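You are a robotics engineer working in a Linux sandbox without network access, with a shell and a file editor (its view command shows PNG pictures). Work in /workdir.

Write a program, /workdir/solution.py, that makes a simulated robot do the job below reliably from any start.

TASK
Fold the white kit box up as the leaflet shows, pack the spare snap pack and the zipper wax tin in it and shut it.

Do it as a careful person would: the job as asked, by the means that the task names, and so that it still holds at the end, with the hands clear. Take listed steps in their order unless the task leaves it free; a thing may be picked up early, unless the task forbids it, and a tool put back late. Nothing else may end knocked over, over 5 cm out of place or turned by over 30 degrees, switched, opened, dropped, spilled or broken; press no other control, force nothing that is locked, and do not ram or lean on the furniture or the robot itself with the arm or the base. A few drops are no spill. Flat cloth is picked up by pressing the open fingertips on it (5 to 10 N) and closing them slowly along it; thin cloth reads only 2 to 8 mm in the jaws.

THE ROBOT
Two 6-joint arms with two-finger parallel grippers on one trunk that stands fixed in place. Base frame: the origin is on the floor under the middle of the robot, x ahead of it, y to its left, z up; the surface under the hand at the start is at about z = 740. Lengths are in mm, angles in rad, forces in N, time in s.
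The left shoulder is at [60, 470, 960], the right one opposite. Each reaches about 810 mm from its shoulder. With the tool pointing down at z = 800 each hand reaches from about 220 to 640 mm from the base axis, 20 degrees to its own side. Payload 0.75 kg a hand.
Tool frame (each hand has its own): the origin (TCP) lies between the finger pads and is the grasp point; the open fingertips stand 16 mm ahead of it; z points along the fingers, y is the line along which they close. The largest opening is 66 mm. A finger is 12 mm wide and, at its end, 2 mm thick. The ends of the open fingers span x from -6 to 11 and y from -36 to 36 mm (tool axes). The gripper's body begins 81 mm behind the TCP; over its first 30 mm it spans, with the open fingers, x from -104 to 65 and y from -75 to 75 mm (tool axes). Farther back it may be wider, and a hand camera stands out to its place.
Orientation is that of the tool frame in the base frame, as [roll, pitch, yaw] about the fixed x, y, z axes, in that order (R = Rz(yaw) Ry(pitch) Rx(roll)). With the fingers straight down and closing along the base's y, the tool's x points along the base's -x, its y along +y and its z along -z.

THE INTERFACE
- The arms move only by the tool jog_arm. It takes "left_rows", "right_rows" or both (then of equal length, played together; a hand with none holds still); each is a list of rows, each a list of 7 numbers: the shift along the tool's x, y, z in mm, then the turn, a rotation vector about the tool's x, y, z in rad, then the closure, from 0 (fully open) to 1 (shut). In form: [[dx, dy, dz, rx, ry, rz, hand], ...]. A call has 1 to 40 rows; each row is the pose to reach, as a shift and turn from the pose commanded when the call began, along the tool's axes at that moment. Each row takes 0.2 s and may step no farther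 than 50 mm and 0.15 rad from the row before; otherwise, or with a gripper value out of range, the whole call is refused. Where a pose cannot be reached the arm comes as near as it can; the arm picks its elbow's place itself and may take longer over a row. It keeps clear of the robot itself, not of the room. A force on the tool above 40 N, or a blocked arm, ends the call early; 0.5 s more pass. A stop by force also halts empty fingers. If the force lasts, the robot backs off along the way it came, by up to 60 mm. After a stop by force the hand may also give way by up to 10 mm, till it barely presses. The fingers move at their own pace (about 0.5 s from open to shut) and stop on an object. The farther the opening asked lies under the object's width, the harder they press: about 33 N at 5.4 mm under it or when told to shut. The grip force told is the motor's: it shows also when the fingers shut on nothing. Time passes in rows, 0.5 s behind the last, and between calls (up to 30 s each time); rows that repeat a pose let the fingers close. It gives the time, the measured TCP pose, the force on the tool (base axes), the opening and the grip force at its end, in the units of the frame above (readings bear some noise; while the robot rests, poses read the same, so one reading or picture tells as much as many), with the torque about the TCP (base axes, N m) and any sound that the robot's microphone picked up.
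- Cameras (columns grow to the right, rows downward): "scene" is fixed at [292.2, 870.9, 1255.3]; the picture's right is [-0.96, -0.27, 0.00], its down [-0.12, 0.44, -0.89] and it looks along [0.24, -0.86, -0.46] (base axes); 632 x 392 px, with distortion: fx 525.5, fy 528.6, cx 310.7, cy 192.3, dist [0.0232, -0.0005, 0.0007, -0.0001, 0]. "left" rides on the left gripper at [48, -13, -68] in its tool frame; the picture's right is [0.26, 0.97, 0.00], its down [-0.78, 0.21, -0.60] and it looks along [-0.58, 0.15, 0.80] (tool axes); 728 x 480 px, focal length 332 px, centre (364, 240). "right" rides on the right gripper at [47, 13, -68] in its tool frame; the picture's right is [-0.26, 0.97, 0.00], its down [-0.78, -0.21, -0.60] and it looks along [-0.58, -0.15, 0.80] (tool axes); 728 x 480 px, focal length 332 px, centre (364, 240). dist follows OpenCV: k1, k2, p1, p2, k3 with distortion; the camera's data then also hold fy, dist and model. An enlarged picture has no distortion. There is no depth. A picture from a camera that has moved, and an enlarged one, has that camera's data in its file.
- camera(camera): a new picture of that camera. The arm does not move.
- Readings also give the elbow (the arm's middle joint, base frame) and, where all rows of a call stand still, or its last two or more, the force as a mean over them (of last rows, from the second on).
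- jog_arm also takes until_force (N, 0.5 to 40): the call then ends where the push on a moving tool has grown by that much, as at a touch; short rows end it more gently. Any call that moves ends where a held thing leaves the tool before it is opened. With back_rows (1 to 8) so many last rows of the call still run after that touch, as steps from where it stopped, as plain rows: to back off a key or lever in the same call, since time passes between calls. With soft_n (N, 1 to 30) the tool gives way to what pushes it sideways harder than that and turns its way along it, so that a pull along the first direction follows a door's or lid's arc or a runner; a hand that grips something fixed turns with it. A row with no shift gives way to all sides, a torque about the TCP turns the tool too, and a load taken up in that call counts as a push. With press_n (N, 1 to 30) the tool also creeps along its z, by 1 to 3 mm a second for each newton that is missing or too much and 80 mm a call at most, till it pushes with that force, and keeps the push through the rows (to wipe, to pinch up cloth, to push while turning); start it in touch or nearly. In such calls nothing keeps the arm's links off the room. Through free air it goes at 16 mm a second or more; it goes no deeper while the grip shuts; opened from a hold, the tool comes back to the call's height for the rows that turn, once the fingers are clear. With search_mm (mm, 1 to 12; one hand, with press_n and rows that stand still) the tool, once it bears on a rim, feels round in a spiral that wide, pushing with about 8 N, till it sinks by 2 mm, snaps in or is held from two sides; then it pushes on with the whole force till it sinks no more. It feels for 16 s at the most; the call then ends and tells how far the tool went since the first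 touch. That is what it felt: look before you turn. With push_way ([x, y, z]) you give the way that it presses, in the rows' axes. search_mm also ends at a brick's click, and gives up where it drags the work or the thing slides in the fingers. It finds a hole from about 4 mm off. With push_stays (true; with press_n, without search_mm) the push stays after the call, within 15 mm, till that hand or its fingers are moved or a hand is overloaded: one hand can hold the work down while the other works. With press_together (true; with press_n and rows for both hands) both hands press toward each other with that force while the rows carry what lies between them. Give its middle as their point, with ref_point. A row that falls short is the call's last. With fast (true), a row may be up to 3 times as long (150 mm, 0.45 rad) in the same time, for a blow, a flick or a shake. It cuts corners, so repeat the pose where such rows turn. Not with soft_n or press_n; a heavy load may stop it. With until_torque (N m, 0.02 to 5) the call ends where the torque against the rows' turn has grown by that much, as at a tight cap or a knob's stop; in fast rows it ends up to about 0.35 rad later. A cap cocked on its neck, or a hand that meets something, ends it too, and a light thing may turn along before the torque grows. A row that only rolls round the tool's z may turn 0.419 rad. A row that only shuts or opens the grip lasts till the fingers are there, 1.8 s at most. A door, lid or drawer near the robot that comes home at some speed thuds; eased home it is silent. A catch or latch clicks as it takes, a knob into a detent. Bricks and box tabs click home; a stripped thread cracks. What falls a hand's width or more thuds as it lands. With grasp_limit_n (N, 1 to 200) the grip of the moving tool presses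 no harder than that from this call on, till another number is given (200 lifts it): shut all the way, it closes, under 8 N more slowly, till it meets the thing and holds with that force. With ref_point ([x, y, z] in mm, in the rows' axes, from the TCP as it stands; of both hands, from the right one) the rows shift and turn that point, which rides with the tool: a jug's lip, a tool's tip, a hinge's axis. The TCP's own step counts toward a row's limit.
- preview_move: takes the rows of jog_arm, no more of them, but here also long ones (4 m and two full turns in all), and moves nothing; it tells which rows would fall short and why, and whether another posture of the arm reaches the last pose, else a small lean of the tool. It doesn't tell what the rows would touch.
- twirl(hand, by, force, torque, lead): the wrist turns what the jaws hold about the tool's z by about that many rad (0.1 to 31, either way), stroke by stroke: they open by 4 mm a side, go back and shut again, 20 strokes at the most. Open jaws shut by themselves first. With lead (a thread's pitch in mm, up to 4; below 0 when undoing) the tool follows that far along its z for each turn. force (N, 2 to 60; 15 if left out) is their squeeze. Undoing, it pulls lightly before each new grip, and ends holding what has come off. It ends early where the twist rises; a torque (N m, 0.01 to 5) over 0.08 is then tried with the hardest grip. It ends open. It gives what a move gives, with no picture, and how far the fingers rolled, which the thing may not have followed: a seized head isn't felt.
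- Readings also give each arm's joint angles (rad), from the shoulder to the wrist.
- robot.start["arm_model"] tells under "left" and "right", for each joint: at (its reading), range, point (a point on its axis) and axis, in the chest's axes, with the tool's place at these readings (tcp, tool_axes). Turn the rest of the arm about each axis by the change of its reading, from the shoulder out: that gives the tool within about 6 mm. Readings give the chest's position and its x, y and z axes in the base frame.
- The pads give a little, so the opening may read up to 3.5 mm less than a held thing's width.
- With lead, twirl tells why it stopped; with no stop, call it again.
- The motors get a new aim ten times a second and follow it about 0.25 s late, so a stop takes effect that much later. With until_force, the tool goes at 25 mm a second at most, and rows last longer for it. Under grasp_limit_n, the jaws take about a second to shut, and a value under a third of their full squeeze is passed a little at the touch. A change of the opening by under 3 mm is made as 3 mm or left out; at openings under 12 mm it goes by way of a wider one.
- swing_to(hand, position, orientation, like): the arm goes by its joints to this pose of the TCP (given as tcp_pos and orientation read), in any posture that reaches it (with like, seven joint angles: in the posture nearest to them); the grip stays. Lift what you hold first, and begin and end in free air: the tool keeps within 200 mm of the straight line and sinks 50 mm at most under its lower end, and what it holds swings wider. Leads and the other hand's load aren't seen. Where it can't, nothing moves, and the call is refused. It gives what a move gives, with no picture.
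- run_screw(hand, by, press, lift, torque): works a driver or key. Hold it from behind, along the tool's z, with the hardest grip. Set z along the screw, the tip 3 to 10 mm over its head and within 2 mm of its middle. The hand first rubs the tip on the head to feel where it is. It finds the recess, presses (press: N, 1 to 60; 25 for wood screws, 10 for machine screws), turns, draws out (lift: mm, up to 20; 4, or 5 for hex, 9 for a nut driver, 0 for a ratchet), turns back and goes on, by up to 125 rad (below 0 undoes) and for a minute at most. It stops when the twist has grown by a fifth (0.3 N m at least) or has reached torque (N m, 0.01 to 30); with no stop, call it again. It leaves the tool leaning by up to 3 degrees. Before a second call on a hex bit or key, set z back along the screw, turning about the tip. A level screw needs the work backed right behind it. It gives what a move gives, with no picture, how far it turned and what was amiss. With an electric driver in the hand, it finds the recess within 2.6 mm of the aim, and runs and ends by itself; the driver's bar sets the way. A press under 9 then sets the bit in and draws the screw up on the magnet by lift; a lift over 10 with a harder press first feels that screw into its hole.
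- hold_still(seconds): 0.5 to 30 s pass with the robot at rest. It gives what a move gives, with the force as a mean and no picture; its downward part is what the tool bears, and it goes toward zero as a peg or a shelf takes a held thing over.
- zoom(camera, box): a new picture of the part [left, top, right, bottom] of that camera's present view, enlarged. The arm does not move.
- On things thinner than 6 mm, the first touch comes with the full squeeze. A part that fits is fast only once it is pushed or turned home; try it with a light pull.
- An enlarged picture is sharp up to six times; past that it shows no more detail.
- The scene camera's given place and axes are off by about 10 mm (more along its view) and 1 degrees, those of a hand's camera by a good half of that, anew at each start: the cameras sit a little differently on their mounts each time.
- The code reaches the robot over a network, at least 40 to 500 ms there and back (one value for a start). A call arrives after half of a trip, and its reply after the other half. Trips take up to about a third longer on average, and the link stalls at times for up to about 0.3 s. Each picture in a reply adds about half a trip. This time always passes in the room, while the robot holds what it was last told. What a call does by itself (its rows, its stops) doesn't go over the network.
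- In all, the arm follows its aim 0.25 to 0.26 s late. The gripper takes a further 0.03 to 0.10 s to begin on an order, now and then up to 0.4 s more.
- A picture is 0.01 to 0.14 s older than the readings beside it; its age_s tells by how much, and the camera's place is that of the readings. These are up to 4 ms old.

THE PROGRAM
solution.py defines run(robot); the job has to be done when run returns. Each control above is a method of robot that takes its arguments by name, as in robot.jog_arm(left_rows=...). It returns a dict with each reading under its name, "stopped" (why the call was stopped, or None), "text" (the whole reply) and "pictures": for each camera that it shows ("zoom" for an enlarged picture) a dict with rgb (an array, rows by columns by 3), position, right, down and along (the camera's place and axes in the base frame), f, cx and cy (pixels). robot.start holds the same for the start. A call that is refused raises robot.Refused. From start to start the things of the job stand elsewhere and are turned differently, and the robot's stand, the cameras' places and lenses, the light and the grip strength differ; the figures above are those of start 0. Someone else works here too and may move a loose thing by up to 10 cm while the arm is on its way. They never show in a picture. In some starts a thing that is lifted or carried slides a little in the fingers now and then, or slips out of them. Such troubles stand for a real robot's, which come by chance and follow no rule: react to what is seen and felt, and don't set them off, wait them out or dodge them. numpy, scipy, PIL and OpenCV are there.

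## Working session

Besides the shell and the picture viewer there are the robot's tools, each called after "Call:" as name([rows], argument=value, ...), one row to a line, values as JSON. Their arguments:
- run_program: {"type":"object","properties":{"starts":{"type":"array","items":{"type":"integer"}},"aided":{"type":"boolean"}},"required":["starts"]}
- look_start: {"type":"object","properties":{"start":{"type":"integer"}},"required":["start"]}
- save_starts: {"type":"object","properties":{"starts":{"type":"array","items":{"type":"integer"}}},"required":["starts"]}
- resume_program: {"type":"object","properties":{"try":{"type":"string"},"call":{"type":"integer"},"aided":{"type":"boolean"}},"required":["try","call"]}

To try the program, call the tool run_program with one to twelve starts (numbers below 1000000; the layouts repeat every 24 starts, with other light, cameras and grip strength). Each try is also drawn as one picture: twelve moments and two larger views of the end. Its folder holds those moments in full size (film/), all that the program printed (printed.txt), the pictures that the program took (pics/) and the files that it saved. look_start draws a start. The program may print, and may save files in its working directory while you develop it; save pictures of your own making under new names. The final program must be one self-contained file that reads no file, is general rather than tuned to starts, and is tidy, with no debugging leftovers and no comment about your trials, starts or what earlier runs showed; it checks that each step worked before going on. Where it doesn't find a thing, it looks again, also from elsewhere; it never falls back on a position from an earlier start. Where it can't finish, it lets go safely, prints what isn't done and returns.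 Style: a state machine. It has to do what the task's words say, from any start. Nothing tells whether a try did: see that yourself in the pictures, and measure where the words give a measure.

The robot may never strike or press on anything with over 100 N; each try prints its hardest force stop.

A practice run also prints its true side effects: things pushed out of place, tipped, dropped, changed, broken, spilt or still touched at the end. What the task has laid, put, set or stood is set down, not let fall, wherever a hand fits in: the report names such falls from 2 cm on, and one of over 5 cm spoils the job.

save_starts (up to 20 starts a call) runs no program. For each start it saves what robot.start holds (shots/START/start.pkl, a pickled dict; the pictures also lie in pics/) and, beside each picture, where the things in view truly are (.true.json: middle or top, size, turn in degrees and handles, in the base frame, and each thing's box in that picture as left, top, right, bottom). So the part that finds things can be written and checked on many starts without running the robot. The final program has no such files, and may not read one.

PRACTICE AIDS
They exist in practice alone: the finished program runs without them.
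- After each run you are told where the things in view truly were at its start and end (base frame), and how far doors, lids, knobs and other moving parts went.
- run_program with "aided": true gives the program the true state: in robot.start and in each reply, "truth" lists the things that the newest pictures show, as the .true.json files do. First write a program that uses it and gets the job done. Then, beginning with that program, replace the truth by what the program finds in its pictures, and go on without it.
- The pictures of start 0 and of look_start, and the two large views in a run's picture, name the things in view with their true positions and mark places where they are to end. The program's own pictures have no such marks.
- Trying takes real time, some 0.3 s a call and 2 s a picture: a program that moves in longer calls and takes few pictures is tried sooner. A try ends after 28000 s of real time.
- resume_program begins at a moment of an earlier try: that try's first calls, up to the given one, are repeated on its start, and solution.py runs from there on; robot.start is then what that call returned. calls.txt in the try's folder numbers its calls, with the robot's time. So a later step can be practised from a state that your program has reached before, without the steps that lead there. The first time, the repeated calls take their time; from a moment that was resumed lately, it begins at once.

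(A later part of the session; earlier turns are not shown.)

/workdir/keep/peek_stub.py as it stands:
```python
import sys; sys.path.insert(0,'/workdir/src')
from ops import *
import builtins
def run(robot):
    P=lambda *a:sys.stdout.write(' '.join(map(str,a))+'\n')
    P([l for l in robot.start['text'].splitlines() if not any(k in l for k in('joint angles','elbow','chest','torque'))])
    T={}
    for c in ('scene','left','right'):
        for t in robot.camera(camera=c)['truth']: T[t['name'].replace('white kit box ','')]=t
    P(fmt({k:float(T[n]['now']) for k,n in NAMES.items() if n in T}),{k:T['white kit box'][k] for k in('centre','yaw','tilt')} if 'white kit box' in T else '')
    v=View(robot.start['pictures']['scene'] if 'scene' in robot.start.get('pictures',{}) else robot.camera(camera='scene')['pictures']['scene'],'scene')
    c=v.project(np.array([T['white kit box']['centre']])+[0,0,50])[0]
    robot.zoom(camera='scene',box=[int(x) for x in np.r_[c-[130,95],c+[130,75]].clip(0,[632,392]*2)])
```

```bash
cd /workdir && grep -n "" runs/099_start840003/calls.txt | awk '$2>560 && $2<700' | cut -d: -f2 | awk '{printf "%s %s %s; ", $1,$2,$4}' | sed 's/jog_arm/j/g'; echo; ls runs/099_start840003/pics | grep png | tail -8; cat inside.py
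```

```text
270 562.7 j; 271 564.0 j; 272 566.0 j; 273 567.8 j; 274 572.1 j; 275 575.7 hold_still; 276 579.1 j; 277 580.0 j; 278 581.8 j; 279 582.5 j; 280 587.1 j; 281 588.7 j; 282 594.9 j; 283 595.0 camera; 284 595.1 zoom; 285 595.2 camera; 286 595.3 camera; 287 600.5 j; 288 604.5 j; 289 604.5 zoom; 290 606.3 j; 291 608.0 j; 292 608.8 j; 293 613.2 j; 294 614.6 j; 295 615.3 j; 296 622.7 j; 297 623.4 j; 298 625.8 j; 299 628.4 j; 300 630.2 j; 301 631.3 j; 302 633.1 j; 303 633.9 j; 304 638.3 j; 305 639.6 j; 306 643.8 j; 307 643.9 camera; 308 644.0 zoom; 309 644.1 camera; 310 644.2 camera; 311 646.9 j; 312 653.9 j; 313 654.0 zoom; 314 654.9 j; 315 656.7 j; 316 657.7 hold_still; 317 659.5 j; 318 660.2 j; 319 667.3 j; 320 667.3 camera; 321 667.5 zoom; 322 667.6 camera; 323 667.7 camera; 324 671.5 j; 325 674.1 j; 326 674.2 zoom; 327 675.7 j; 328 676.5 j; 329 677.2 j; 330 678.7 j; 331 684.5 j; 332 685.2 j; 333 686.0 j; 334 687.0 j; 335 688.1 j; 336 692.1 j; 337 692.2 camera; 338 692.3 zoom; 339 692.4 camera; 340 692.5 camera; 341 694.7 j; 342 699.0 j; 343 699.1 zoom; 
600_zoom.png
601_left.png
602_right.png
613_right.png
623_scene.png
624_zoom.png
625_left.png
626_right.png
"""python inside.py runs/X..: the last hand picture that shows the things in the box"""
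import sys,glob,cv2,numpy as np
out=[]
for r in sys.argv[1:]:
    fs=sorted(glob.glob(r+'/pics/*.png'),key=lambda f:int(f.split('/')[-1].split('_')[0]))
    sc=[k for k,f in enumerate(fs) if 'scene' in f]
    def col(f):
        L=np.log(cv2.imread(f)[...,::-1].astype('f4')+8);return min((L@[-2.2,0,2.2]>1.3).sum(),(L@[0,1.4,-1.4]>1.2).sum())
    k=sc[-2];c=[f for f in fs[k:k+4] if 'left' in f or 'right' in f]
    f=c[0] if '14' in r[-2:] and col(c[0])>col(c[1]) else c[-1];im=cv2.resize(cv2.imread(f),None,fx=.52,fy=.52,interpolation=cv2.INTER_AREA)
    cv2.putText(im,r.split('start')[1]+' '+f.split('/')[-1],(3,14),0,.45,(0,255,0),1);out.append(im)
while len(out)%4: out.append(out[0]*0)
cv2.imwrite('pics/m.png',np.vstack([np.hstack(out[k:k+4]) for k in range(0,len(out),4)]))
```

```bash
cd /workdir; for r in runs/079_* runs/092_*; do echo -n "$(basename $r): "; grep -o "top=[0-9]* inner=[0-9]*" $r/log.txt | tail -40 | uniq | tail -4 | tr '\n' ';'; echo; done; cp keep/peek_stub.py solution.py; cat src/ops.py | head -120
```

```text
079_start240000: top=77 inner=102;top=85 inner=95;top=90 inner=90;top=89 inner=90;
079_start240002: top=70 inner=110;top=80 inner=100;top=80 inner=99;top=90 inner=89;
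079_start240003: top=71 inner=102;top=80 inner=101;top=80 inner=99;top=90 inner=89;
079_start240005: top=74 inner=106;top=81 inner=100;top=80 inner=99;top=88 inner=91;
079_start240007: top=75 inner=94;top=80 inner=101;top=80 inner=100;top=85 inner=94;
079_start240008: top=70 inner=103;top=80 inner=101;top=80 inner=100;top=89 inner=90;
079_start240009: top=75 inner=93;top=80 inner=100;top=80 inner=99;top=90 inner=90;
079_start240011: top=75 inner=93;top=80 inner=100;top=80 inner=99;top=90 inner=90;
079_start240013: top=78 inner=89;top=80 inner=100;top=80 inner=99;top=89 inner=90;
079_start240015: top=77 inner=91;top=80 inner=101;top=80 inner=99;top=91 inner=89;
079_start240017: top=72 inner=100;top=80 inner=100;top=80 inner=99;top=89 inner=90;
079_start240023: top=72 inner=100;top=80 inner=101;top=80 inner=100;top=90 inner=89;
092_start720002: top=1 inner=1;top=80 inner=99;top=90 inner=90;top=89 inner=90;
092_start720003: top=1 inner=1;top=80 inner=100;top=88 inner=91;
092_start720005: top=1 inner=1;top=80 inner=100;top=87 inner=92;
092_start720008: top=1 inner=1;top=80 inner=99;top=88 inner=91;
092_start720010: top=1 inner=1;top=80 inner=100;top=89 inner=90;
092_start720011: top=1 inner=1;top=80 inner=99;top=90 inner=89;
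092_start720013: top=1 inner=1;top=80 inner=100;top=85 inner=94;
092_start720014: top=80 inner=99;top=90 inner=90;top=89 inner=90;top=88 inner=91;
092_start720015: top=1 inner=1;top=80 inner=99;top=89 inner=90;
092_start720017: top=1 inner=1;top=80 inner=100;top=90 inner=89;
092_start720019: top=1 inner=1;top=80 inner=100;top=90 inner=89;top=90 inner=90;
092_start720020: top=1 inner=1;top=80 inner=99;top=89 inner=90;
from job import *
from dev import extra
import pickle,time,os
np.set_printoptions(precision=1,suppress=True,linewidth=200)
import builtins,sys
if 'mock' not in sys.argv[0] and os.path.exists('solution.py') and os.getcwd()!='/workdir':
    _P=builtins.print;_L=open('log.txt','w',buffering=1);builtins.print=lambda *a,**k:_P(*a,file=_L)
NAMES={'front':'front wall','top':'wall top','inner':'inner wall','back':'back wall','lid':'lid','flap':'lid flap'}
for s,n in ((-1,'left'),(1,'right')):
    NAMES['side',s]=n+' side';NAMES['wing',s]=n+' lid wing';NAMES['ear',s,-1]=n+' front ear';NAMES['ear',s,1]=n+' back ear'
def short(k): return k if isinstance(k,str) else k[0][0]+''.join('-+'[x>0] for x in k[1:])
def packv(v):
    d={k:x for k,x in v.__dict__.items() if k not in('smooth','hidden','shade','rgb','pallor')};d['png']=cv2.imencode('.png',v.rgb)[1];return d
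def unpackv(d):
    v=View(dict(rgb=cv2.imdecode(d['png'],1),f=d['focus'][0],fy=d['focus'][1],cx=d['centre'][0],cy=d['centre'][1],position=d['told'][:3,3],right=d['told'][:3,0],down=d['told'][:3,1],along=d['told'][:3,2]),d['camera'],d['tool']);v.eye=d['eye'];return v
def fmt(A): return ' '.join(f'{short(k)}={v:.0f}' for k,v in A.items() if abs(v)>.9 and not(k[0] in('side','ear') and A.get('inner',0)>80 and abs(v-91)<3.5))
_read=Arm.read
def _r(a,r): _read(a,r);a.force=np.array(r.get(a.hand+'_ft_force',[0,0,0]),float)
Arm.read=_r
class Ops(Job):
    probing=False;truth=None;t=0;n=0;mock=False;cheat=True;stop=None;cap=1100
    def take(s,r):
        super().take(r)
        if s.truth is None: s.truth={};s.n=-1
        s.t=r.get('time_s',s.t);s.n+=1
        if s.n>s.cap: raise GiveUp('cap')
        for t in r.get('truth') or []:
            k=t['name'].replace('white kit box ','');o=s.truth.get(k)
            if o and 'centre' in t and k in('white kit box','spare snap pack','zipper wax tin') and (math.dist(o['centre'],t['centre'])>25 or t['tilt']>6 and t['tilt']>o['tilt']+3): print('  ~',s.n,k,o['centre'],'->',t['centre'],'tilt',t['tilt']) if k!='white kit box' or not s.__dict__.get('moving') else 0
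            s.truth[k]=t
        if not s.mock and os.getcwd()!='/workdir' and (t:=s.truth.get('white kit box')):
            open('trace.txt','a').write(f"{s.n} {s.t:.0f} {sys._getframe(1).f_code.co_name} {t['centre']} {t['yaw']} tilt {t['tilt']} {fmt(s.true_angles())} | "+' '.join(f"{h[0]} {s[h].tip} g{s[h].gap:.0f} F{s[h].force.round()}" for h in HANDS)+'\n')
        e=[l for l in extra(r) if l.strip()] if 'text' in r else []
        if e and 'time_s' in r and len(r.get('pictures') or [])<2: print('  !',s.n,[l[:160] for l in e])
        return r
    def true_angles(s): return {k:float(s.truth[n]['now']) for k,n in NAMES.items() if n in s.truth}
    def true_error(s):
        t=s.truth.get('white kit box')
        return f"tilt {t['tilt']} true-est {np.r_[np.array(t['centre'][:2])-s.box.T[:2,3],(t['yaw']-s.box.yaw+90)%180-90]}" if t else ''
    def views(s):
        s.last=super().views();return s.last
    def follow(s):
        if s.mock: s.unsure=[];return [1]
        before,creases=s.box,list(s.unsure)
        import rig;t0=rig.track;got=[]
        rig.track=lambda *a:(got.append(t0(*a)),got[0])[1]
        r=super().follow();rig.track=t0;A=s.true_angles()
        o='est: '+' '.join(f'{short(k)}={v:.0f}' for k,v in got[0].box.angles.items() if k in creases or abs(v-A.get(k,v))>9)+f' fit {got[0].share:.2f}'
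        print(f'look #{s.n} t={s.t:.0f}',fmt(A),o,'moved',offset(s.box.T,before.T)[[0,1,5]]/[1,1,RAD],s.true_error())
        pickle.dump(dict(views=[packv(v) for v in s.last],creases=creases,before=before,box=s.box,true=A,truth=s.truth.get('white kit box'),hands={h:s[h].step for h in HANDS},items=[it.T for it in s.items],n=s.n),open('looks.pkl','ab'))
        return r
    def spot_items(s,views):
        if s.mock:
            for it in s.items:
                t=s.truth[it.name];it.seen=True
                if it.T is None: it.T=pose(rot(Z*t['yaw']*RAD),[*t['centre'][:2],TABLE])
            return
        super().spot_items(views)
        print('    items',*[None if not it.seen else (np.array(s.truth[it.name]['centre'][:2])-it.T[:2,3]).round() if it.name in s.truth else it.T[:2,3].round() for it in s.items])
    def confirm(s):
        if s.mock: return
        import rig;F=rig.Fit;got=[]
        rig.Fit=lambda *a,**k:(got.append(F(*a,**k)),got[0])[1]
        try: super().confirm()
        finally:
            rig.Fit=F
            for f in got: print('    confirm',f.expected,round(f.share,2),offset(f.box.T,s.box.T)[[0,1,5]]/[1,1,RAD])
    def probe(s,hand,step=None):
        if s.mock or not s.truth or not s.probing: print('    probe gap',s[hand].gap,'F',s[hand].force,'err',None if step is None else s[hand].tip-tip_of(step.T));return
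        F=s[hand].force;s.picture('scene');print('    probe',fmt(s.true_angles()),s.true_error(),'gap',s[hand].gap,'F',F,'err',None if step is None else s[hand].tip-tip_of(step.T))
    def aim_at(s,hand,item):
        if s.mock: return True
        T=item.T;r=super().aim_at(hand,item);print('    aim',r,None if item.T is None else offset(item.T,T)[[0,1,5]]/[1,1,RAD]);return r
    def attempt(s,what):
        print('#--',what,s.attempts[what]+1,'call',s.n);super().attempt(what)
    def press(b,force=HOLD,**steps):
        if len(steps)==1:
            for h,st in steps.items(): print('  holder',h,apply(inv(b.box.T),tip_of(st.T))[:2].round(),'pitch',round(math.asin(-st.T[2,2])/RAD))
        super().press(force,**steps)
    def carry(b,goal):
        print('#carry',goal.T[:2,3].round(),round(goal.yaw));b.moving=1;super().carry(goal);print('#c->',b.box.T[:2,3].round(),round(b.box.yaw))
    def slide(b,goal):
        print('#slide',goal.T[:2,3].round(),round(goal.yaw));b.moving=1;super().slide(goal);print('#s->',b.box.T[:2,3].round(),round(b.box.yaw))
    def arrange(b,*a):
        r=super().arrange(*a);b.moving=0;return r
    def fetch(s,item,places):
        print('#fetch',item.name)
        if s.mock: w=s.plan_fetch(item,places)[1][1:]
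        super().fetch(item,places)
        if s.mock: item.T=pose(p=tip_of(w[-1].T)-tip_of(w[0].T))@item.T
    def transfer(s,item,places):
        super().transfer(item,places);print('#shifted',item.name,item.T[:2,3].round())
    def puller(s,goal):
        r=super().puller(goal);print('#single',r[0][-1].T[:2,3].round());return r
    def search(s,item):
        print('#search',item.name);super().search(item)
    def roll_front(s):
        r=super().roll_front();s.clicks+=2*s.mock;return r
    def flap_inside(s):
        if s.mock: return True
        r=super().flap_inside();print('    flap inside',r,fmt(s.true_angles()));return r
    def calibrate(s):
        super().calibrate();print('misfits [] room',round(heading_of(s.room.inward),1),round(s.room.edge),round(s.room.back))
    def save(s,tag):
        if s.mock: return
        d={k:v for k,v in s.__dict__.items() if k not in('robot','reply','last')};c=d['calibration']=copy.copy(s.calibration);c.fits=[]
        v=d['scene']=copy.copy(s.scene);v.rgb=v.smooth=v.hidden=v.shade=v.pallor=None
        pickle.dump(d,open(f'state_{s.n}.pkl','wb'));print('#== state',tag,'call',s.n)
    @classmethod
    def load(c,robot,path):
        s=c.__new__(c);s.__dict__.update(pickle.load(open(path,'rb')));s.robot=robot;s.reply=robot.start
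        for it,new in zip(s.items,kit()):
            it.points=new.points
            if 'in_box' not in it.__dict__: it.in_box=inv(s.box.T)@it.T if it.__dict__['packed'] else None
        s.__dict__={'lid_set':0,'doubted':None,'unsure':[],'held':None,'blocked':[],'misses':Counter()}|s.__dict__
        return s
def _saving(name):
    def state(s):
        if name==s.stop: return 'done'
        s.save(name);return getattr(Job,name)(s)
```

Call:
resume_program(try="099_start840003", call=323, aided=true)

```text
start 840003: the program ran to its end; ended at 668 s after 5 calls; force stops 0; side effects: none; picture: runs/100_start840003/film.png
truly, at the start (base frame, mm): white kit box middle [427.0, 3.0, 741.0], turned -2.0 degrees; spare snap pack middle [462.0, -292.0, 749.0], turned 83.0 degrees; white kit box inside top [427.0, 5.0, 743.0], turned -2.0 degrees; zipper wax tin middle [380.0, -239.0, 749.0], turned -59.0 degrees; white kit box left back ear middle [316.0, 99.0, 741.0], turned to 0.0 degrees (shut 90.0, open 0.0); white kit box left side middle [313.0, 7.0, 741.0], turned to 0.0 degrees (shut 90.0, open 0.0); white kit box back wall middle [430.0, 97.0, 741.0], turned to -0.0 degrees (shut 90.0, open 0.0); white kit box inner wall middle [422.0, -153.0, 741.0], turned to -0.0 degrees (shut 90.0, open 0.0); white kit box left lid wing middle [331.0, 192.0, 741.0], turned to 0.0 degrees (shut 90.0, open 0.0); white kit box lid middle [433.0, 186.0, 741.0], turned to 0.0 degrees (shut 90.0, open 0.0); white kit box left front ear middle [310.0, -86.0, 741.0], turned to -0.0 degrees (shut 90.0, open 0.0); white kit box wall top middle [423.0, -122.0, 741.0], turned to -0.0 degrees (shut 90.0, open 0.0); white kit box front wall middle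 [424.0, -91.0, 741.0], turned to -0.0 degrees (shut 90.0, open 0.0); white kit box right back ear middle [544.0, 92.0, 741.0], turned to 0.0 degrees (shut 90.0, open 0.0); white kit box right side middle [541.0, -1.0, 741.0], turned to 0.0 degrees (shut 90.0, open 0.0); white kit box lid flap middle [436.0, 270.0, 741.0], turned to 0.0 degrees (shut 90.0, open 0.0)
truly, at the end (base frame, mm): white kit box middle [317.0, 24.0, 742.0], turned -9.0 degrees; spare snap pack middle [462.0, -292.0, 749.0], turned 83.0 degrees; white kit box inside top [317.0, 26.0, 743.0], turned -9.0 degrees; zipper wax tin middle [376.0, -245.0, 749.0], turned -51.0 degrees; white kit box lid middle [345.0, 206.0, 742.0], turned to -0.0 degrees (shut 90.0, open 0.0); white kit box lid flap middle [358.0, 289.0, 742.0], turned to 0.0 degrees (shut 90.0, open 0.0); white kit box left back ear middle [269.0, 93.0, 770.0], turned to 94.4 degrees (shut 90.0, open 0.0); white kit box left lid wing middle [244.0, 224.0, 742.0], turned to 0.4 degrees (shut 90.0, open 0.0); white kit box wall top middle [307.0, -38.0, 797.0], turned to 80.8 degrees (shut 90.0, open 0.0); white kit box back wall middle [331.0, 118.0, 742.0], turned to 0.0 degrees (shut 90.0, open 0.0); white kit box right back ear middle [383.0, 77.0, 769.0], turned to 92.2 degrees (shut 90.0, open 0.0); white kit box right lid wing middle [447.0, 193.0, 742.0], turned to 0.6 degrees (shut 90.0, open 0.0); white kit box front wall middle [307.0, -42.0, 769.0], turned to 89.6 degrees (shut 90.0, open 0.0); white kit box inner wall middle [308.0, -35.0, 770.0], turned to 98.4 degrees (shut 90.0, open 0.0); white kit box left front ear middle [250.0, -29.0, 770.0], turned to 89.6 degrees (shut 90.0, open 0.0); white kit box left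 side middle [231.0, 38.0, 769.0], turned to 88.8 degrees (shut 90.0, open 0.0)
truly, parts that move: white kit box left back ear turns from 90 (shut) to 0 (open) degrees: 0 at the start, -27.9 to 165.6 on the way, 94.4 at the end; white kit box left side turns from 90 (shut) to 0 (open) degrees: 0 at the start, 0 to 146.9 on the way, 88.8 at the end; white kit box back wall turns from 90 (shut) to 0 (open) degrees: -0 at the start, -3.4 to 1.1 on the way, 0 at the end; white kit box inner wall turns from 90 (shut) to 0 (open) degrees: -0 at the start, -0 to 100.7 on the way, 98.4 at the end; white kit box left lid wing turns from 90 (shut) to 0 (open) degrees: 0 at the start, 0 to 1.3 on the way, 0.4 at the end; white kit box lid turns from 90 (shut) to 0 (open) degrees: 0 at the start, 0 to 2.2 on the way, -0 at the end; white kit box left front ear turns from 90 (shut) to 0 (open) degrees: -0 at the start, -27.9 to 162 on the way, 89.6 at the end; white kit box wall top turns from 90 (shut) to 0 (open) degrees: -0 at the start, -0 to 97.4 on the way, 80.8 at the end
['taken']
front=90 top=81 inner=98 {'centre': [317.0, 24.0, 742.0], 'yaw': -9.0, 'tilt': 0}
```

```bash
cd /workdir && cp keep/solution_098.py solution.py; for r in runs/092_start720003 runs/092_start720013 runs/079_start240007; do echo == $r; tail -22 $r/trace.txt | cut -c1-260 | awk '{$4="";$5="";$6="";$7="";$8="";$9="";print}' | cut -c1-200; done; sed -n 2005,2103p solution.py
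```

```text
== runs/092_start720003
584 1330 close_up       front=90 top=88 inner=91 back=90 lid=60 flap=58 w-=97 w+=97 | l [387.4 -51.4 824.9] g0 F[1. 1. 5.] r [ 431.1 -159.8 784.1] g0 F[ 8. 3. -4.]
585 1330 picture       front=90 top=88 inner=91 back=90 lid=61 flap=58 w-=97 w+=97 | l [387.4 -51.4 824.9] g0 F[1. 1. 5.] r [ 431.1 -159.8 784.1] g0 F[ 8. 3. -4.]
586 1330 picture       front=90 top=88 inner=91 back=90 lid=61 flap=58 w-=97 w+=97 | l [387.4 -51.4 824.9] g0 F[1. 1. 5.] r [ 431.1 -159.8 784.1] g0 F[ 8. 3. -4.]
587 1341 send       front=90 top=88 inner=91 back=90 lid=63 flap=58 w-=97 w+=97 | l [385.6 -50.2 821.5] g0 F[0. 1. 3.] r [ 435.8 -173.5 835.9] g0 F[-1. -1. -4.]
588 1342 send       front=90 top=88 inner=91 back=90 lid=63 flap=58 w-=97 w+=97 | l [385.5 -50.2 821.3] g0 F[0. 1. 3.] r [ 436.3 -173. 834.9] g0 F[ 8. 5. -1.]
589 1347 send       front=90 top=88 inner=91 back=88 lid=68 flap=101 w-=97 w+=97 | l [384.9 -49.5 819.7] g0 F[-1. 2. 4.] r [ 416.2 -119.3 804. ] g0 F[-6. -7. 1.]
590 1350 send       front=90 top=88 inner=91 back=90 lid=73 flap=100 w-=97 w+=97 | l [390.3 -58.8 813.1] g0 F[-8. 15. 12.] r [ 419.9 -123.9 800.7] g0 F[-3. -9. -0.]
591 1353 send       front=90 top=88 inner=91 back=88 lid=83 flap=95 w-=97 w+=97 | l [390.3 -58.8 806.5] g0 F[-3. 7. 4.] r [ 442.7 -188.4 784.5] g66 F[-7. -2. 3.]
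592 1353 picture       front=90 top=88 inner=91 back=88 lid=83 flap=95 w-=97 w+=97 | l [390.3 -58.8 806.5] g0 F[-3. 7. 4.] r [ 442.7 -188.4 784.5] g66 F[-7. -2. 3.]
593 1355 send       front=90 top=88 inner=91 back=88 lid=91 flap=88 w-=97 w+=97 | l [391.3 -64. 799.3] g0 F[-4. 8. 5.] r [ 443.5 -188. 785.1] g66 F[-6. -2. 2.]
594 1356 send       front=90 top=88 inner=91 back=88 lid=95 flap=84 w-=97 w+=97 | l [390.8 -63. 795.2] g0 F[ 5. -8. 8.] r [ 443.7 -188. 785.1] g66 F[-6. -2. 3.]
595 1363 wait       front=90 top=88 inner=91 back=88 lid=95 flap=84 w-=96 w+=97 | l [390.7 -62.4 795.2] g0 F[ 0. -1. 9.] r [ 444.5 -188.2 785.2] g66 F[-4. -2. 2.]
596 1365 send       front=90 top=88 inner=91 back=88 lid=95 flap=85 w-=96 w+=97 | l [390.5 -62.5 804.5] g0 F[ 1. -2. -4.] r [ 444.7 -188.1 785.1] g66 F[-3. 0. 2.]
597 1366 send       front=90 top=88 inner=91 back=88 lid=95 flap=85 w-=96 w+=97 | l [391.1 -63.1 807.4] g0 F[ 2. -3. -4.] r [ 445.2 -189.4 844.5] g66 F[-2. -0. -4.]
598 1369 send       front=90 top=88 inner=91 back=88 lid=95 flap=85 w-=96 w+=97 | l [391.5 -62.9 808.4] g0 F[ 1. -3. -3.] r [ 331.4 -220.6 983.5] g66 F[6. 4. 2.]
599 1370 send       front=90 top=88 inner=91 back=88 lid=95 flap=85 w-=96 w+=97 | l [390.7 -62.1 822.6] g0 F[-2. 0. -4.] r [ 331. -221. 983.6] g66 F[6. 4. 2.]
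600 1374 send       front=90 top=88 inner=91 back=88 lid=95 flap=85 w-=96 w+=97 | l [329. 222.4 977.7] g66 F[ 5. -5. 1.] r [ 330.4 -221.5 983.2] g66 F[5. 3. 1.]
601 1378 wait       front=90 top=88 inner=91 back=88 lid=95 flap=85 w-=96 w+=97 | l [328.3 223.6 977.4] g66 F[ 5. -4. -0.] r [ 330.1 -221.7 983.2] g66 F[5. 2. 0.]
602 1378 picture       front=90 top=88 inner=91 back=88 lid=95 flap=85 w-=96 w+=97 | l [328.3 223.6 977.4] g66 F[ 5. -4. -0.] r [ 330.1 -221.7 983.2] g66 F[5. 2. 0.]
603 1378 close_up       front=90 top=88 inner=91 back=88 lid=95 flap=85 w-=96 w+=97 | l [328.3 223.6 977.4] g66 F[ 5. -4. -0.] r [ 330.1 -221.7 983.2] g66 F[5. 2. 0.]
604 1378 picture       front=90 top=88 inner=91 back=88 lid=95 flap=85 w-=96 w+=97 | l [328.3 223.6 977.4] g66 F[ 5. -4. -0.] r [ 330.1 -221.7 983.2] g66 F[5. 2. 0.]
605 1378 picture       front=90 top=88 inner=91 back=88 lid=95 flap=85 w-=96 w+=97 | l [328.3 223.6 977.4] g66 F[ 5. -4. -0.] r [ 330.1 -221.7 983.2] g66 F[5. 2. 0.]
== runs/092_start720013
540 1202 picture       front=90 top=85 inner=94 back=90 lid=55 flap=59 w-=98 w+=96 | l [389.7 -49.6 830.2] g0 F[-4. 6. 4.] r [ 429. -157.7 783.9] g0 F[-5. -0. 1.]
541 1202 picture       front=90 top=85 inner=94 back=90 lid=55 flap=59 w-=98 w+=96 | l [389.7 -49.6 830.2] g0 F[-4. 6. 4.] r [ 429. -157.7 783.9] g0 F[-5. -0. 1.]
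542 1212 send       front=90 top=85 inner=94 back=90 lid=56 flap=59 w-=98 w+=96 | l [389.6 -50.2 829.1] g0 F[-2. 4. 3.] r [ 432.7 -163.4 846.9] g0 F[-0. -0. -5.]
543 1213 send       front=90 top=85 inner=94 back=90 lid=56 flap=59 w-=98 w+=96 | l [389.6 -50.2 829. ] g0 F[-1. 4. 3.] r [ 430.2 -164.4 848.3] g0 F[ 8. 4. -3.]
544 1214 send       front=90 top=85 inner=94 back=90 lid=56 flap=59 w-=98 w+=96 | l [389.6 -50.2 828.9] g0 F[-1. 3. 4.] r [ 431.8 -162.9 849.1] g0 F[-7. -4. 1.]
545 1218 send       front=90 top=85 inner=94 back=87 lid=63 flap=107 w-=98 w+=96 | l [389.3 -50.5 828.2] g0 F[-2. 4. 2.] r [ 413. -109.8 809. ] g0 F[-6. -7. 3.]
546 1220 send       front=90 top=85 inner=94 back=87 lid=80 flap=99 w-=98 w+=96 | l [390.7 -54.4 810.2] g0 F[-4. 9. 8.] r [ 415.2 -113. 805.2] g0 F[ -4. -10. -1.]
547 1224 send       front=90 top=85 inner=94 back=87 lid=84 flap=94 w-=98 w+=95 | l [390.4 -55. 807.2] g0 F[-2. 6. 5.] r [ 441. -188.6 782.7] g66 F[-8. -2. 2.]
548 1224 picture       front=90 top=85 inner=94 back=87 lid=84 flap=94 w-=98 w+=95 | l [390.4 -55. 807.2] g0 F[-2. 6. 5.] r [ 441. -188.6 782.7] g66 F[-8. -2. 2.]
549 1226 send       front=90 top=85 inner=94 back=89 lid=90 flap=90 w-=98 w+=95 | l [391.9 -59.6 798.3] g0 F[-4. 7. 6.] r [ 441.5 -188.2 783.1] g66 F[-7. -2. 2.]
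550 1227 send       front=90 top=85 inner=94 back=89 lid=94 flap=86 w-=98 w+=95 | l [390.3 -56.7 793.6] g0 F[ 4. -4. 7.] r [ 441.8 -188.2 783.2] g66 F[-7. -2. 2.]
551 1234 wait       front=90 top=85 inner=94 back=88 lid=95 flap=85 w-=98 w+=95 | l [390.2 -56.3 793.4] g0 F[ 2. -2. 9.] r [ 442.7 -188.2 783.1] g66 F[-3. 0. 2.]
552 1235 send       front=90 top=85 inner=94 back=88 lid=95 flap=85 w-=98 w+=95 | l [389.4 -57.4 804.7] g0 F[ 2. -1. -4.] r [ 442.8 -188.2 783. ] g66 F[-4. 0. 2.]
553 1237 send       front=90 top=85 inner=94 back=88 lid=95 flap=85 w-=98 w+=95 | l [389.2 -57.8 805.4] g0 F[ 2. -2. -5.] r [ 442.1 -189.2 844.7] g66 F[-2. 0. -4.]
554 1240 send       front=90 top=85 inner=94 back=88 lid=95 flap=85 w-=98 w+=95 | l [389.6 -58.2 806.9] g0 F[ 2. -2. -4.] r [ 332.6 -220.4 983.6] g66 F[6. 4. 2.]
555 1241 send       front=90 top=85 inner=94 back=88 lid=95 flap=85 w-=98 w+=95 | l [388.8 -57.8 823.5] g0 F[ 1. -2. -5.] r [ 332.1 -220.6 983.8] g66 F[6. 4. 1.]
556 1245 send       front=90 top=85 inner=94 back=88 lid=95 flap=85 w-=98 w+=95 | l [328.9 220.9 978.1] g66 F[ 4. -5. -0.] r [ 331.2 -220.9 983.8] g66 F[6. 4. 1.]
557 1249 wait       front=90 top=85 inner=94 back=88 lid=95 flap=85 w-=98 w+=95 | l [328.3 222.5 978.1] g66 F[ 4. -4. -0.] r [ 330.8 -221. 983.8] g66 F[5. 2. 1.]
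558 1249 picture       front=90 top=85 inner=94 back=88 lid=95 flap=85 w-=98 w+=95 | l [328.3 222.5 978.1] g66 F[ 4. -4. -0.] r [ 330.8 -221. 983.8] g66 F[5. 2. 1.]
559 1249 close_up       front=90 top=85 inner=94 back=88 lid=95 flap=85 w-=98 w+=95 | l [328.3 222.5 978.1] g66 F[ 4. -4. -0.] r [ 330.8 -221. 983.8] g66 F[5. 2. 1.]
560 1249 picture       front=90 top=85 inner=94 back=88 lid=95 flap=85 w-=98 w+=95 | l [328.3 222.5 978.1] g66 F[ 4. -4. -0.] r [ 330.8 -221. 983.8] g66 F[5. 2. 1.]
561 1249 picture       front=90 top=85 inner=94 back=88 lid=95 flap=85 w-=98 w+=95 | l [328.3 222.5 978.1] g66 F[ 4. -4. -0.] r [ 330.8 -221. 983.8] g66 F[5. 2. 1.]
== runs/079_start240007
        self.park(hand)

    # -- shutting

    def slope(self):
        return self.box.angles["back"] + self.box.angles["lid"]

    def closed_to(self, slope):
        """The box with its lid turned so far over from flat, the back wall having gone first."""
        back = min(90, slope - (self.lid_set or ramp(slope, (40, 0), (100, 10))))
        return self.box.bent({"back": back, "lid": slope - back})

    def closer(self, slope, swing, flip):
        """The shut fingers on the outside of the lid. They begin at its end and slide toward its crease.

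        A lid whose crease has set would bend early and land its wings on the ears, so it is pushed at that crease until the wall stands.
        """
        near = [(92, 117), (min(143, 94 + self.lid_set), 117), (TUCK_SLOPE, 63)] if self.lid_set else [(125, 63)]
        point = apply(self.closed_to(slope).frames()["lid"], [0, LID_END - ramp(slope, (60, 12), *near), -HALF_CARD])
        R = Crease(self.box, "back").facing(ramp(slope, (90, 32), (150, 50)), swing, flip)
        return Step(holding(R, [2.5, 0, TIP], point), 0.0)

    def tucks(self, top):
        """Ways for the free hand: a fence before the front wall, then the upright back of a finger pushes the flap's edge in."""
        crease, back = Crease(self.box, "front"), self.box.T[:3, 1]
        box = self.box if abs(self.slope() - TUCK_SLOPE) < 8 else self.closed_to(TUCK_SLOPE)
        first = np.clip(box.angles["flap"], 50, 70) - 12
        edges = [apply(box.bent({"flap": flap}).frames()["flap"], [0, LID_END + FLAP, -HALF_CARD])
                 for flap in np.linspace(first, top + TUCK_SLOPE - box.angles["back"] - box.angles["lid"], 8)]
        points = [edge - min(below, edge[2] - TABLE - 64) * Z for edge, below in zip(edges, np.linspace(7, 12, 8))]
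        for swing, flip, pitch in itertools.product(SWINGS, (90, -90), (45, 55)):
            low, steep = (crease.facing(p, swing, flip) for p in (pitch, 72))
            corner = [2.5, math.copysign(2, steep[:, 1] @ back), TIP]
            fence = Step(holding(low, corner, self.box.point(0, -69, 45)), 0.0)
            arc = [Step(holding(steep, corner, point), 0.0) for point in points]
            yield [fence.shifted(-30 * back), fence], [arc[0].shifted(-25 * back)], arc

    def plan_tuck(self, hand, turned, top):
        """The free hand's way, clear of the hand on the lid."""
        swept = np.vstack([standing(self.closed_to(slope), ["front", "top", "inner"]) for slope in range(TUCK_SLOPE, 105, -8)])
        taken = Sweep(hand, [self.closer(slope, *turned) for slope in (TUCK_SLOPE, 166)])
        ways = ((fence, start, arc) for fence, start, arc in self.tucks(top)
                if taken.leaves(arc[-1]) > 6 and clearance(OTHER[hand], fence[-1], swept) > 5)
        return self.choose(OTHER[hand], ways, standing(self.box, carried_by("back")), 0)

    def plan_shut(self):
        """The hand for the lid and how it is turned, and the other hand's way to its place as a fence."""
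        hand = Crease(self.box, "back").hand()
        for turned in itertools.product(SWINGS, (90, -90)):
            way = [self.closer(slope, *turned) for slope in np.linspace(min(self.slope(), 140) - 15, 180, 12)]
            if self.passable(hand, way):
                if tuck := self.imagine(self.box, lambda rig: rig.plan_tuck(hand, turned, 113)):
                    return hand, turned, tuck[0]
        raise Stuck("the hands have no room to shut the box")

    def insist(self, hand, goal, way, forces):
        """Pushes harder while the fingertip stays behind its goal; gives how far behind it is in the end."""
        for force in forces:
            if (tip_of(goal.T) - self[hand].tip) @ way > 2.5:
                self.work(20, hand, [Step(goal.T, 0.0, force * way)])
        return (tip_of(goal.T) - self[hand].tip) @ way

    def turn_lid(self, slope, speed, forces):
        """Takes the finger on the lid to a slope, bearing down with one force after the other; tells whether the lid came along."""
        hand, turned = self.on_lid
        slopes = np.linspace(self.slope(), slope, 2 + round(abs(slope - self.slope()) / (3 if self.lid_set else 10)))[1:]
        way = [Step(self.closer(s, *turned).T, 0.0, -forces[0] * Z) for s in slopes]
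        self.unsure = ["back", "lid"]
        self.work(speed, hand, way)
        self.box = self.closed_to(slope)
        return self.insist(hand, way[-1], -Z, forces[1:]) < 5

    def reach_for_lid(self):
        """Sets one hand behind the lid and the other as a fence before the front wall; gives the fence's way back."""
        self.lid_set = self.box.angles["lid"] if self.box.angles["lid"] > 12 and self.slope() < 140 else 0
        hand, turned, fence = self.arrange(lambda rig: rig.plan_shut(), *STATIONS["lid"])
        first = self.closer(self.slope() - 15, *turned)
        self.on_lid = hand, turned
        self.approach(**{hand: first.shifted(30 * self.box.T[:3, 1]), OTHER[hand]: fence[0]})
        self.place(50, **{hand: [first], OTHER[hand]: fence[1:]})
        return {OTHER[hand]: fence[:1]}

    def lower_lid(self):
        """Pushes the back wall upright and the lid over until its flap hangs just above the front wall."""
        away = self.reach_for_lid()
        self.turn_lid(TUCK_SLOPE, 40, (0, 1.5, 3, 5, 7))
        self.lid_set = 0
        self.move(60, True, **away)

    def poise_lid(self):
        """Looks at the lid and corrects it: too low, the flap meets the wall; too high, the finger slips under the flap."""
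        flap = {"flap": self.box.angles["flap"]}
        for _ in range(3):
            self.follow()
            self.box, self.unsure = self.box.bent(flap), ["back", "lid"]
            if abs(self.slope() - TUCK_SLOPE) < 4.5 or self.slope() > 170:
                return
            self.turn_lid(TUCK_SLOPE, 20, (0, 1.5, 3, 5) if self.slope() < TUCK_SLOPE else [0])
tail: cannot open 'runs/079_start240007/trace.txt' for reading: No such file or directory
```

```bash
cd /workdir && for r in runs/092_start720003 runs/092_start720013 runs/092_start720015 runs/092_start720020; do echo == $r; awk '{for(i=1;i<=NF;i++) if($i ~ /^top=/){split($i,a,"="); if(a[2]>82 && p>=78 && p<=82 && $1>300){print prev; print $0}; p=a[2]}; prev=$0}' $r/trace.txt | cut -c1-230; grep -n "state" $r/log.txt | tail -9 | cut -d: -f2 | tr '\n' ' '; echo; done; sed -n 1340,1358p solution.py; sed -n 1634,1688p solution.py; sed -n 165,328p solution.py
```

```text
== runs/092_start720003
332 828 send [317.0, 27.0, 742.0] -8.0 tilt 0 front=90 top=80 inner=100 | l [313.5 -31.6 809.4] g0 F[  7. -14.  -2.] r [ 326.  -222.6  981.2] g66 F[ 3.  2. -1.]
333 831 send [317.0, 27.0, 741.0] -8.0 tilt 0 front=90 top=88 inner=91 | l [316.8 -30.1 798.3] g0 F[-4.  8. 16.] r [ 325.9 -222.6  981.3] g66 F[ 2.  1. -1.]
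#== state back call 481 #== state pack call 481 #== state pack call 508 #== state pack call 526 #== state pack call 545 #== state pack call 571 #== state lower call 571 #== state tuck call 583 #== state shut call 592 
== runs/092_start720013
321 757 send [318.0, 28.0, 742.0] -9.0 tilt 0 front=90 top=80 inner=100 | l [312.5 -35.9 810.6] g0 F[ 2. -3. -4.] r [ 326.2 -221.3  983.7] g66 F[3. 3. 0.]
322 760 send [318.0, 28.0, 741.0] -9.0 tilt 0 front=90 top=85 inner=94 | l [310.2 -33.2 796.8] g0 F[ 1. -0. 15.] r [ 325.9 -221.1  983.7] g66 F[ 2.  3. -0.]
#== state back call 440 #== state back call 465 #== state pack call 465 #== state pack call 490 #== state pack call 517 #== state lower call 517 #== state lower call 528 #== state tuck call 538 #== state shut call 548 
== runs/092_start720015
327 691 send [320.0, 9.0, 742.0] -8.0 tilt 0 front=90 top=80 inner=99 | l [308.  -49.5 800.3] g0 F[  8. -14.  -2.] r [ 326.6 -223.   981.4] g66 F[2. 1. 0.]
328 692 send [320.0, 9.0, 742.0] -8.0 tilt 0 front=90 top=87 inner=93 | l [307.7 -49.5 798.3] g0 F[ 0. -0. 18.] r [ 326.7 -223.1  981.5] g66 F[ 2.  2. -1.]
#== state flap call 447 #== state back call 447 #== state back call 474 #== state pack call 474 #== state pack call 500 #== state pack call 526 #== state lower call 526 #== state tuck call 535 #== state shut call 545 
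== runs/092_start720020
304 639 send [365.0, 28.0, 742.0] -8.0 tilt 0 front=90 top=80 inner=99 | l [357.9 -33.8 807.3] g0 F[ 2. -3.  3.] r [ 327.5 -224.3  981.2] g66 F[ 2.  2. -1.]
305 640 send [365.0, 28.0, 742.0] -8.0 tilt 0 front=90 top=88 inner=91 | l [358.2 -32.  797. ] g0 F[-2.  5. 17.] r [ 327.5 -224.3  981.4] g66 F[2. 3. 0.]
#== state back call 429 #== state back call 456 #== state pack call 456 #== state pack call 485 #== state pack call 511 #== state lower call 511 #== state tuck call 522 #== state tuck call 535 #== state shut call 543 
    def approach(self, **goals):
        """Goes over the box to the goals and down to them."""
        self.rise(*goals)
        self.travel(**{hand: self.above(hand, goal) for hand, goal in goals.items()})
        if not any(self[hand].push.any() for hand in HANDS):
            self.confirm()
        if not self.place(100, **{hand: [goal] for hand, goal in goals.items()}):
            raise Blocked("a hand met something on its way down")

    # -- pressing on the card

    def press(self, force=HOLD, **steps):
        self.approach(**{hand: step.shifted(10 * Z) for hand, step in steps.items()})
        if not self.move(30, **{hand: [step, Step(step.T, step.gap, -force * Z)] for hand, step in steps.items()}):
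            raise Blocked("a finger was stopped before it bore on the card")

    def release(self, *hands):
        self.move(40, **{hand: [self[hand].step.shifted(0 * Z), self[hand].step.shifted(10 * Z)] for hand in hands})

    def carry(self, goal):
        """Drags the box by a wall toward the goal, as far as one hand can take it."""
        path = self.slide_path(goal)
        while not (options := list(self.drags(path))):
            if len(path) <= 2:
                raise Stuck("no hand can take the box there")
            path = path[:max(2, len(path) * 3 // 4)]
        _, hand, way = max(options, key=lambda option: option[0])
        self.approach(**{hand: way[0]})
        self.pinch(hand)
        self.place(90, **{hand: [step.shifted(3 * Z) for step in way[1:-1]] + [way[-2].shifted(Z)]})
        self.box = Box(self[hand].now @ inv(way[0].T) @ self.box.T, self.box.angles).level()
        self.grip(hand, way[-1].gap)
        self.park(hand)

    # -- one hand holds, the other works

    def choose(self, hand, ways, walls, room=4):
        """The first of the ways, each given in parts, that the hand can go without touching the walls."""
        for parts in ways:
            way = sum(parts, [])
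            if self.passable(hand, way) and all(clearance(hand, step, walls) > room for step in way):
                return parts
        raise Stuck(f"the {hand} hand finds no room")

    def helper(self, worker, spots, way, bends):
        """How the other hand can hold the box down, out of the way of the worker and of the panels as they move."""
        walls = np.vstack([standing(self.box.bent(angles)) for angles in [{}] + bends])
        taken = Sweep(worker, [self.above(worker, way[0])] + way + [self.above(worker, way[-1])])
        points = [self.box.point(u, v, 2 * HALF_CARD) for u, v in spots]
        return {OTHER[worker]: self.holder(OTHER[worker], points, taken, walls)}

    def work(self, speed, hand, way):
        """Goes a way in touch with the card. A panel that slips from between the fingers is no reason to stop."""
        for skip in range(5):
            if self.move(speed, **{hand: way}):
                return
            if "left the tool" not in self.reply["text"]:
                break
            nearest = np.argmin([np.linalg.norm(tip_of(step.T) - self[hand].tip) for step in way])
            way = way[nearest + (skip > 0):] or way[-1:]
        raise Blocked("a finger was stopped")

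    def pinch(self, hand):
        self.grip(hand, 0)
        if self[hand].gap <= EMPTY:
            raise Stuck("the fingers shut on nothing")

    def let_go(self, hand):
        """Lifts the working hand and then the holding one, and takes both out of view."""
        self.rise(hand)
        self.release(OTHER[hand])
        self.park(hand)
        self.park(OTHER[hand])



class Arm:
    """Keeps track of one arm's command and leads it by the offsets, friction and softness of its joints."""

    def __init__(self, hand, reading):
        self.hand = hand
        self.offset = np.zeros(6)
        self.read(reading)
        self.aim = Step(self.told, self.gap)
        self.push = np.zeros(3)

    def read(self, reading):
        R = Rotation.from_euler("xyz", reading[self.hand + "_orientation"]).as_matrix()
        self.told = pose(R, reading[self.hand + "_tcp_pos"])
        self.q = joints(self.hand, self.told)
        self.gap = reading[self.hand + "_finger_gap"]

    @property
    def now(self):
        return forward(self.hand, self.q + self.offset)

    @property
    def tip(self):
        return tip_of(self.now)

    @property
    def step(self):
        return Step(self.now, self.aim.gap, self.push)

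    def astray(self):
        """Whether the tool is farther from its command than the softness of the joints explains."""
        D = inv(self.aim.T) @ self.told
        return np.linalg.norm(D[:3, 3]) > 25 or np.linalg.norm(rotvec(D[:3, :3])) > 0.12

    def spare(self, T):
        """How far (rad) the arm is at T from its nearest limit or dead point; negative if T is out of reach."""
        q = joints(self.hand, T)
        told = q - self.offset
        return min((told - JOINT_LOW).min() - 0.08, (JOINT_HIGH - told).min() - 0.08, min(q[4], told[4]) - 0.2,
                   min(q[2], told[2]) - ELBOW_OFFSET - 0.2)

    def loaded(self, step):
        """The joint readings that the motors have to aim at for a step, friction aside."""
        q = joints(self.hand, step.T)
        if step.push.any():
            directions, points, _ = chain(self.hand, q)
            q = q + np.cross(directions, tip_of(step.T) - points) @ step.push / STIFFNESS
        return q - self.offset

    def lead(self, steps):
        """Commands that make the tool pass through the steps."""
        last = self.loaded(self.step)
        lag = wrap(last - joints(self.hand, self.aim.T))
        self.way = np.zeros(6)
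        commands = []
        for step in steps:
            q = self.loaded(step)
            change = wrap(q - last)
            moved = np.abs(change) > 0.0015
            self.way[moved] = np.sign(change[moved])
            last = np.where(moved, q, last)
            ahead, back = trailing(self.hand, step.T)
            lag = np.where(self.way > 0, ahead, np.where(self.way < 0, back, lag))
            commands.append(Step(forward(self.hand, q - lag), step.gap))
        self.push = steps[-1].push
        return commands

    def relearn(self):
        """After a move through free air, the reading tells where the command must lie."""
        ahead, back = trailing(self.hand, self.told)
        lag = np.clip(wrap(self.q - joints(self.hand, self.aim.T)), ahead, back)
        lag = np.where(self.way > 0, ahead, np.where(self.way < 0, back, lag))
        self.aim = Step(forward(self.hand, self.q - lag), self.aim.gap)


def between(paths, mm, rad):
    """Fills in equally long lists of steps so that no hand goes farther than mm or rad at a time."""
    filled = {hand: [] for hand in paths}
    for i in range(1, len(next(iter(paths.values())))):
        count = 1
        for path in paths.values():
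            a, b = path[i - 1], path[i]
            D = inv(a.T) @ b.T
            count = max(count, math.ceil(np.linalg.norm(D[:3, 3]) / mm), math.ceil(np.linalg.norm(b.push - a.push) / 4),
                        math.ceil(np.linalg.norm(rotvec(D[:3, :3])) / rad))
        for hand, path in paths.items():
            filled[hand] += [path[i - 1].toward(path[i], (k + 1) / count) for k in range(count)]
    return filled


class Arms:
    def __init__(self, robot):
        self.robot = robot
        self.arm = {hand: Arm(hand, robot.start) for hand in HANDS}
        self.clicks = 0
        self.take(robot.start)

    def __getitem__(self, hand):
        return self.arm[hand]

    def take(self, reply):
        self.reply = reply
        self.clicks += sum(line.count("click") for line in reply.get("text", "").splitlines() if line.startswith("heard"))
        for hand, arm in self.arm.items():
            if hand + "_tcp_pos" in reply:
                arm.read(reply)
        return reply

    def send(self, commands, **options):
        """Plays commands; returns False if the robot stopped early or ended short of them."""
        commands = between({hand: [self[hand].aim] + path for hand, path in commands.items()}, 48, 0.145)
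        for first in range(0, len(next(iter(commands.values()))), 40):
            rows = {}
            for hand, path in commands.items():
                rows[hand + "_rows"] = []
                for step in path[first:first + 40]:
                    D = inv(self[hand].aim.T) @ step.T
                    row = [*D[:3, 3], *rotvec(D[:3, :3]), np.clip(1 - step.gap / OPEN, 0, 1)]
                    rows[hand + "_rows"].append([float(value) for value in row])
            self.take(self.robot.jog_arm(**rows, **options))
            for hand, path in commands.items():
                self[hand].aim = path[:first + 40][-1]
            if self.reply["stopped"] or "out of reach" in self.reply["text"] and any(self[hand].astray() for hand in commands):
                for hand in commands:
                    self[hand].aim, self[hand].push = Step(self[hand].told, self[hand].aim.gap), np.zeros(3)
                return False
        return True

    def move(self, speed, free=False, **paths):
        """Moves the tools through their lists of steps, at speed in mm/s; free says that they end touching nothing."""
        paths = {hand: [self[hand].step] + path for hand, path in paths.items()}
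        wanted = between(paths, speed * 0.2, min(0.12, 0.02 + speed * 0.001))
        done = self.send({hand: self[hand].lead(path) for hand, path in wanted.items()})
        if done and free:
            for hand in paths:
                self[hand].relearn()
        return done

    def place(self, speed, within=1.5, **paths):
        """A move through free air that is corrected until the fingertips are read at their goal."""
        done = self.move(speed, True, **paths)
        for _ in range(2):
            paths = {hand: path[-1:] for hand, path in paths.items()
                     if np.linalg.norm(self[hand].tip - tip_of(path[-1].T)) > within}
            if not done or not paths:
                break
            done = self.move(speed, True, **paths)
        return done

    def grip(self, hand, gap, **options):
        return self.send({hand: [Step(self[hand].aim.T, gap)]}, **options)

    def wait(self, seconds):
        self.take(self.robot.hold_still(seconds=seconds))


# ---------------------------------------------------------------- the box

TABLE = 740.0
HALF_CARD = 1.4
SLOTS = [[(a, -62.3), (a, -57.6), (b, -57.6), (b, -62.3)] for a, b in ((29.5, 65.7), (-65.7, -29.5))]
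```

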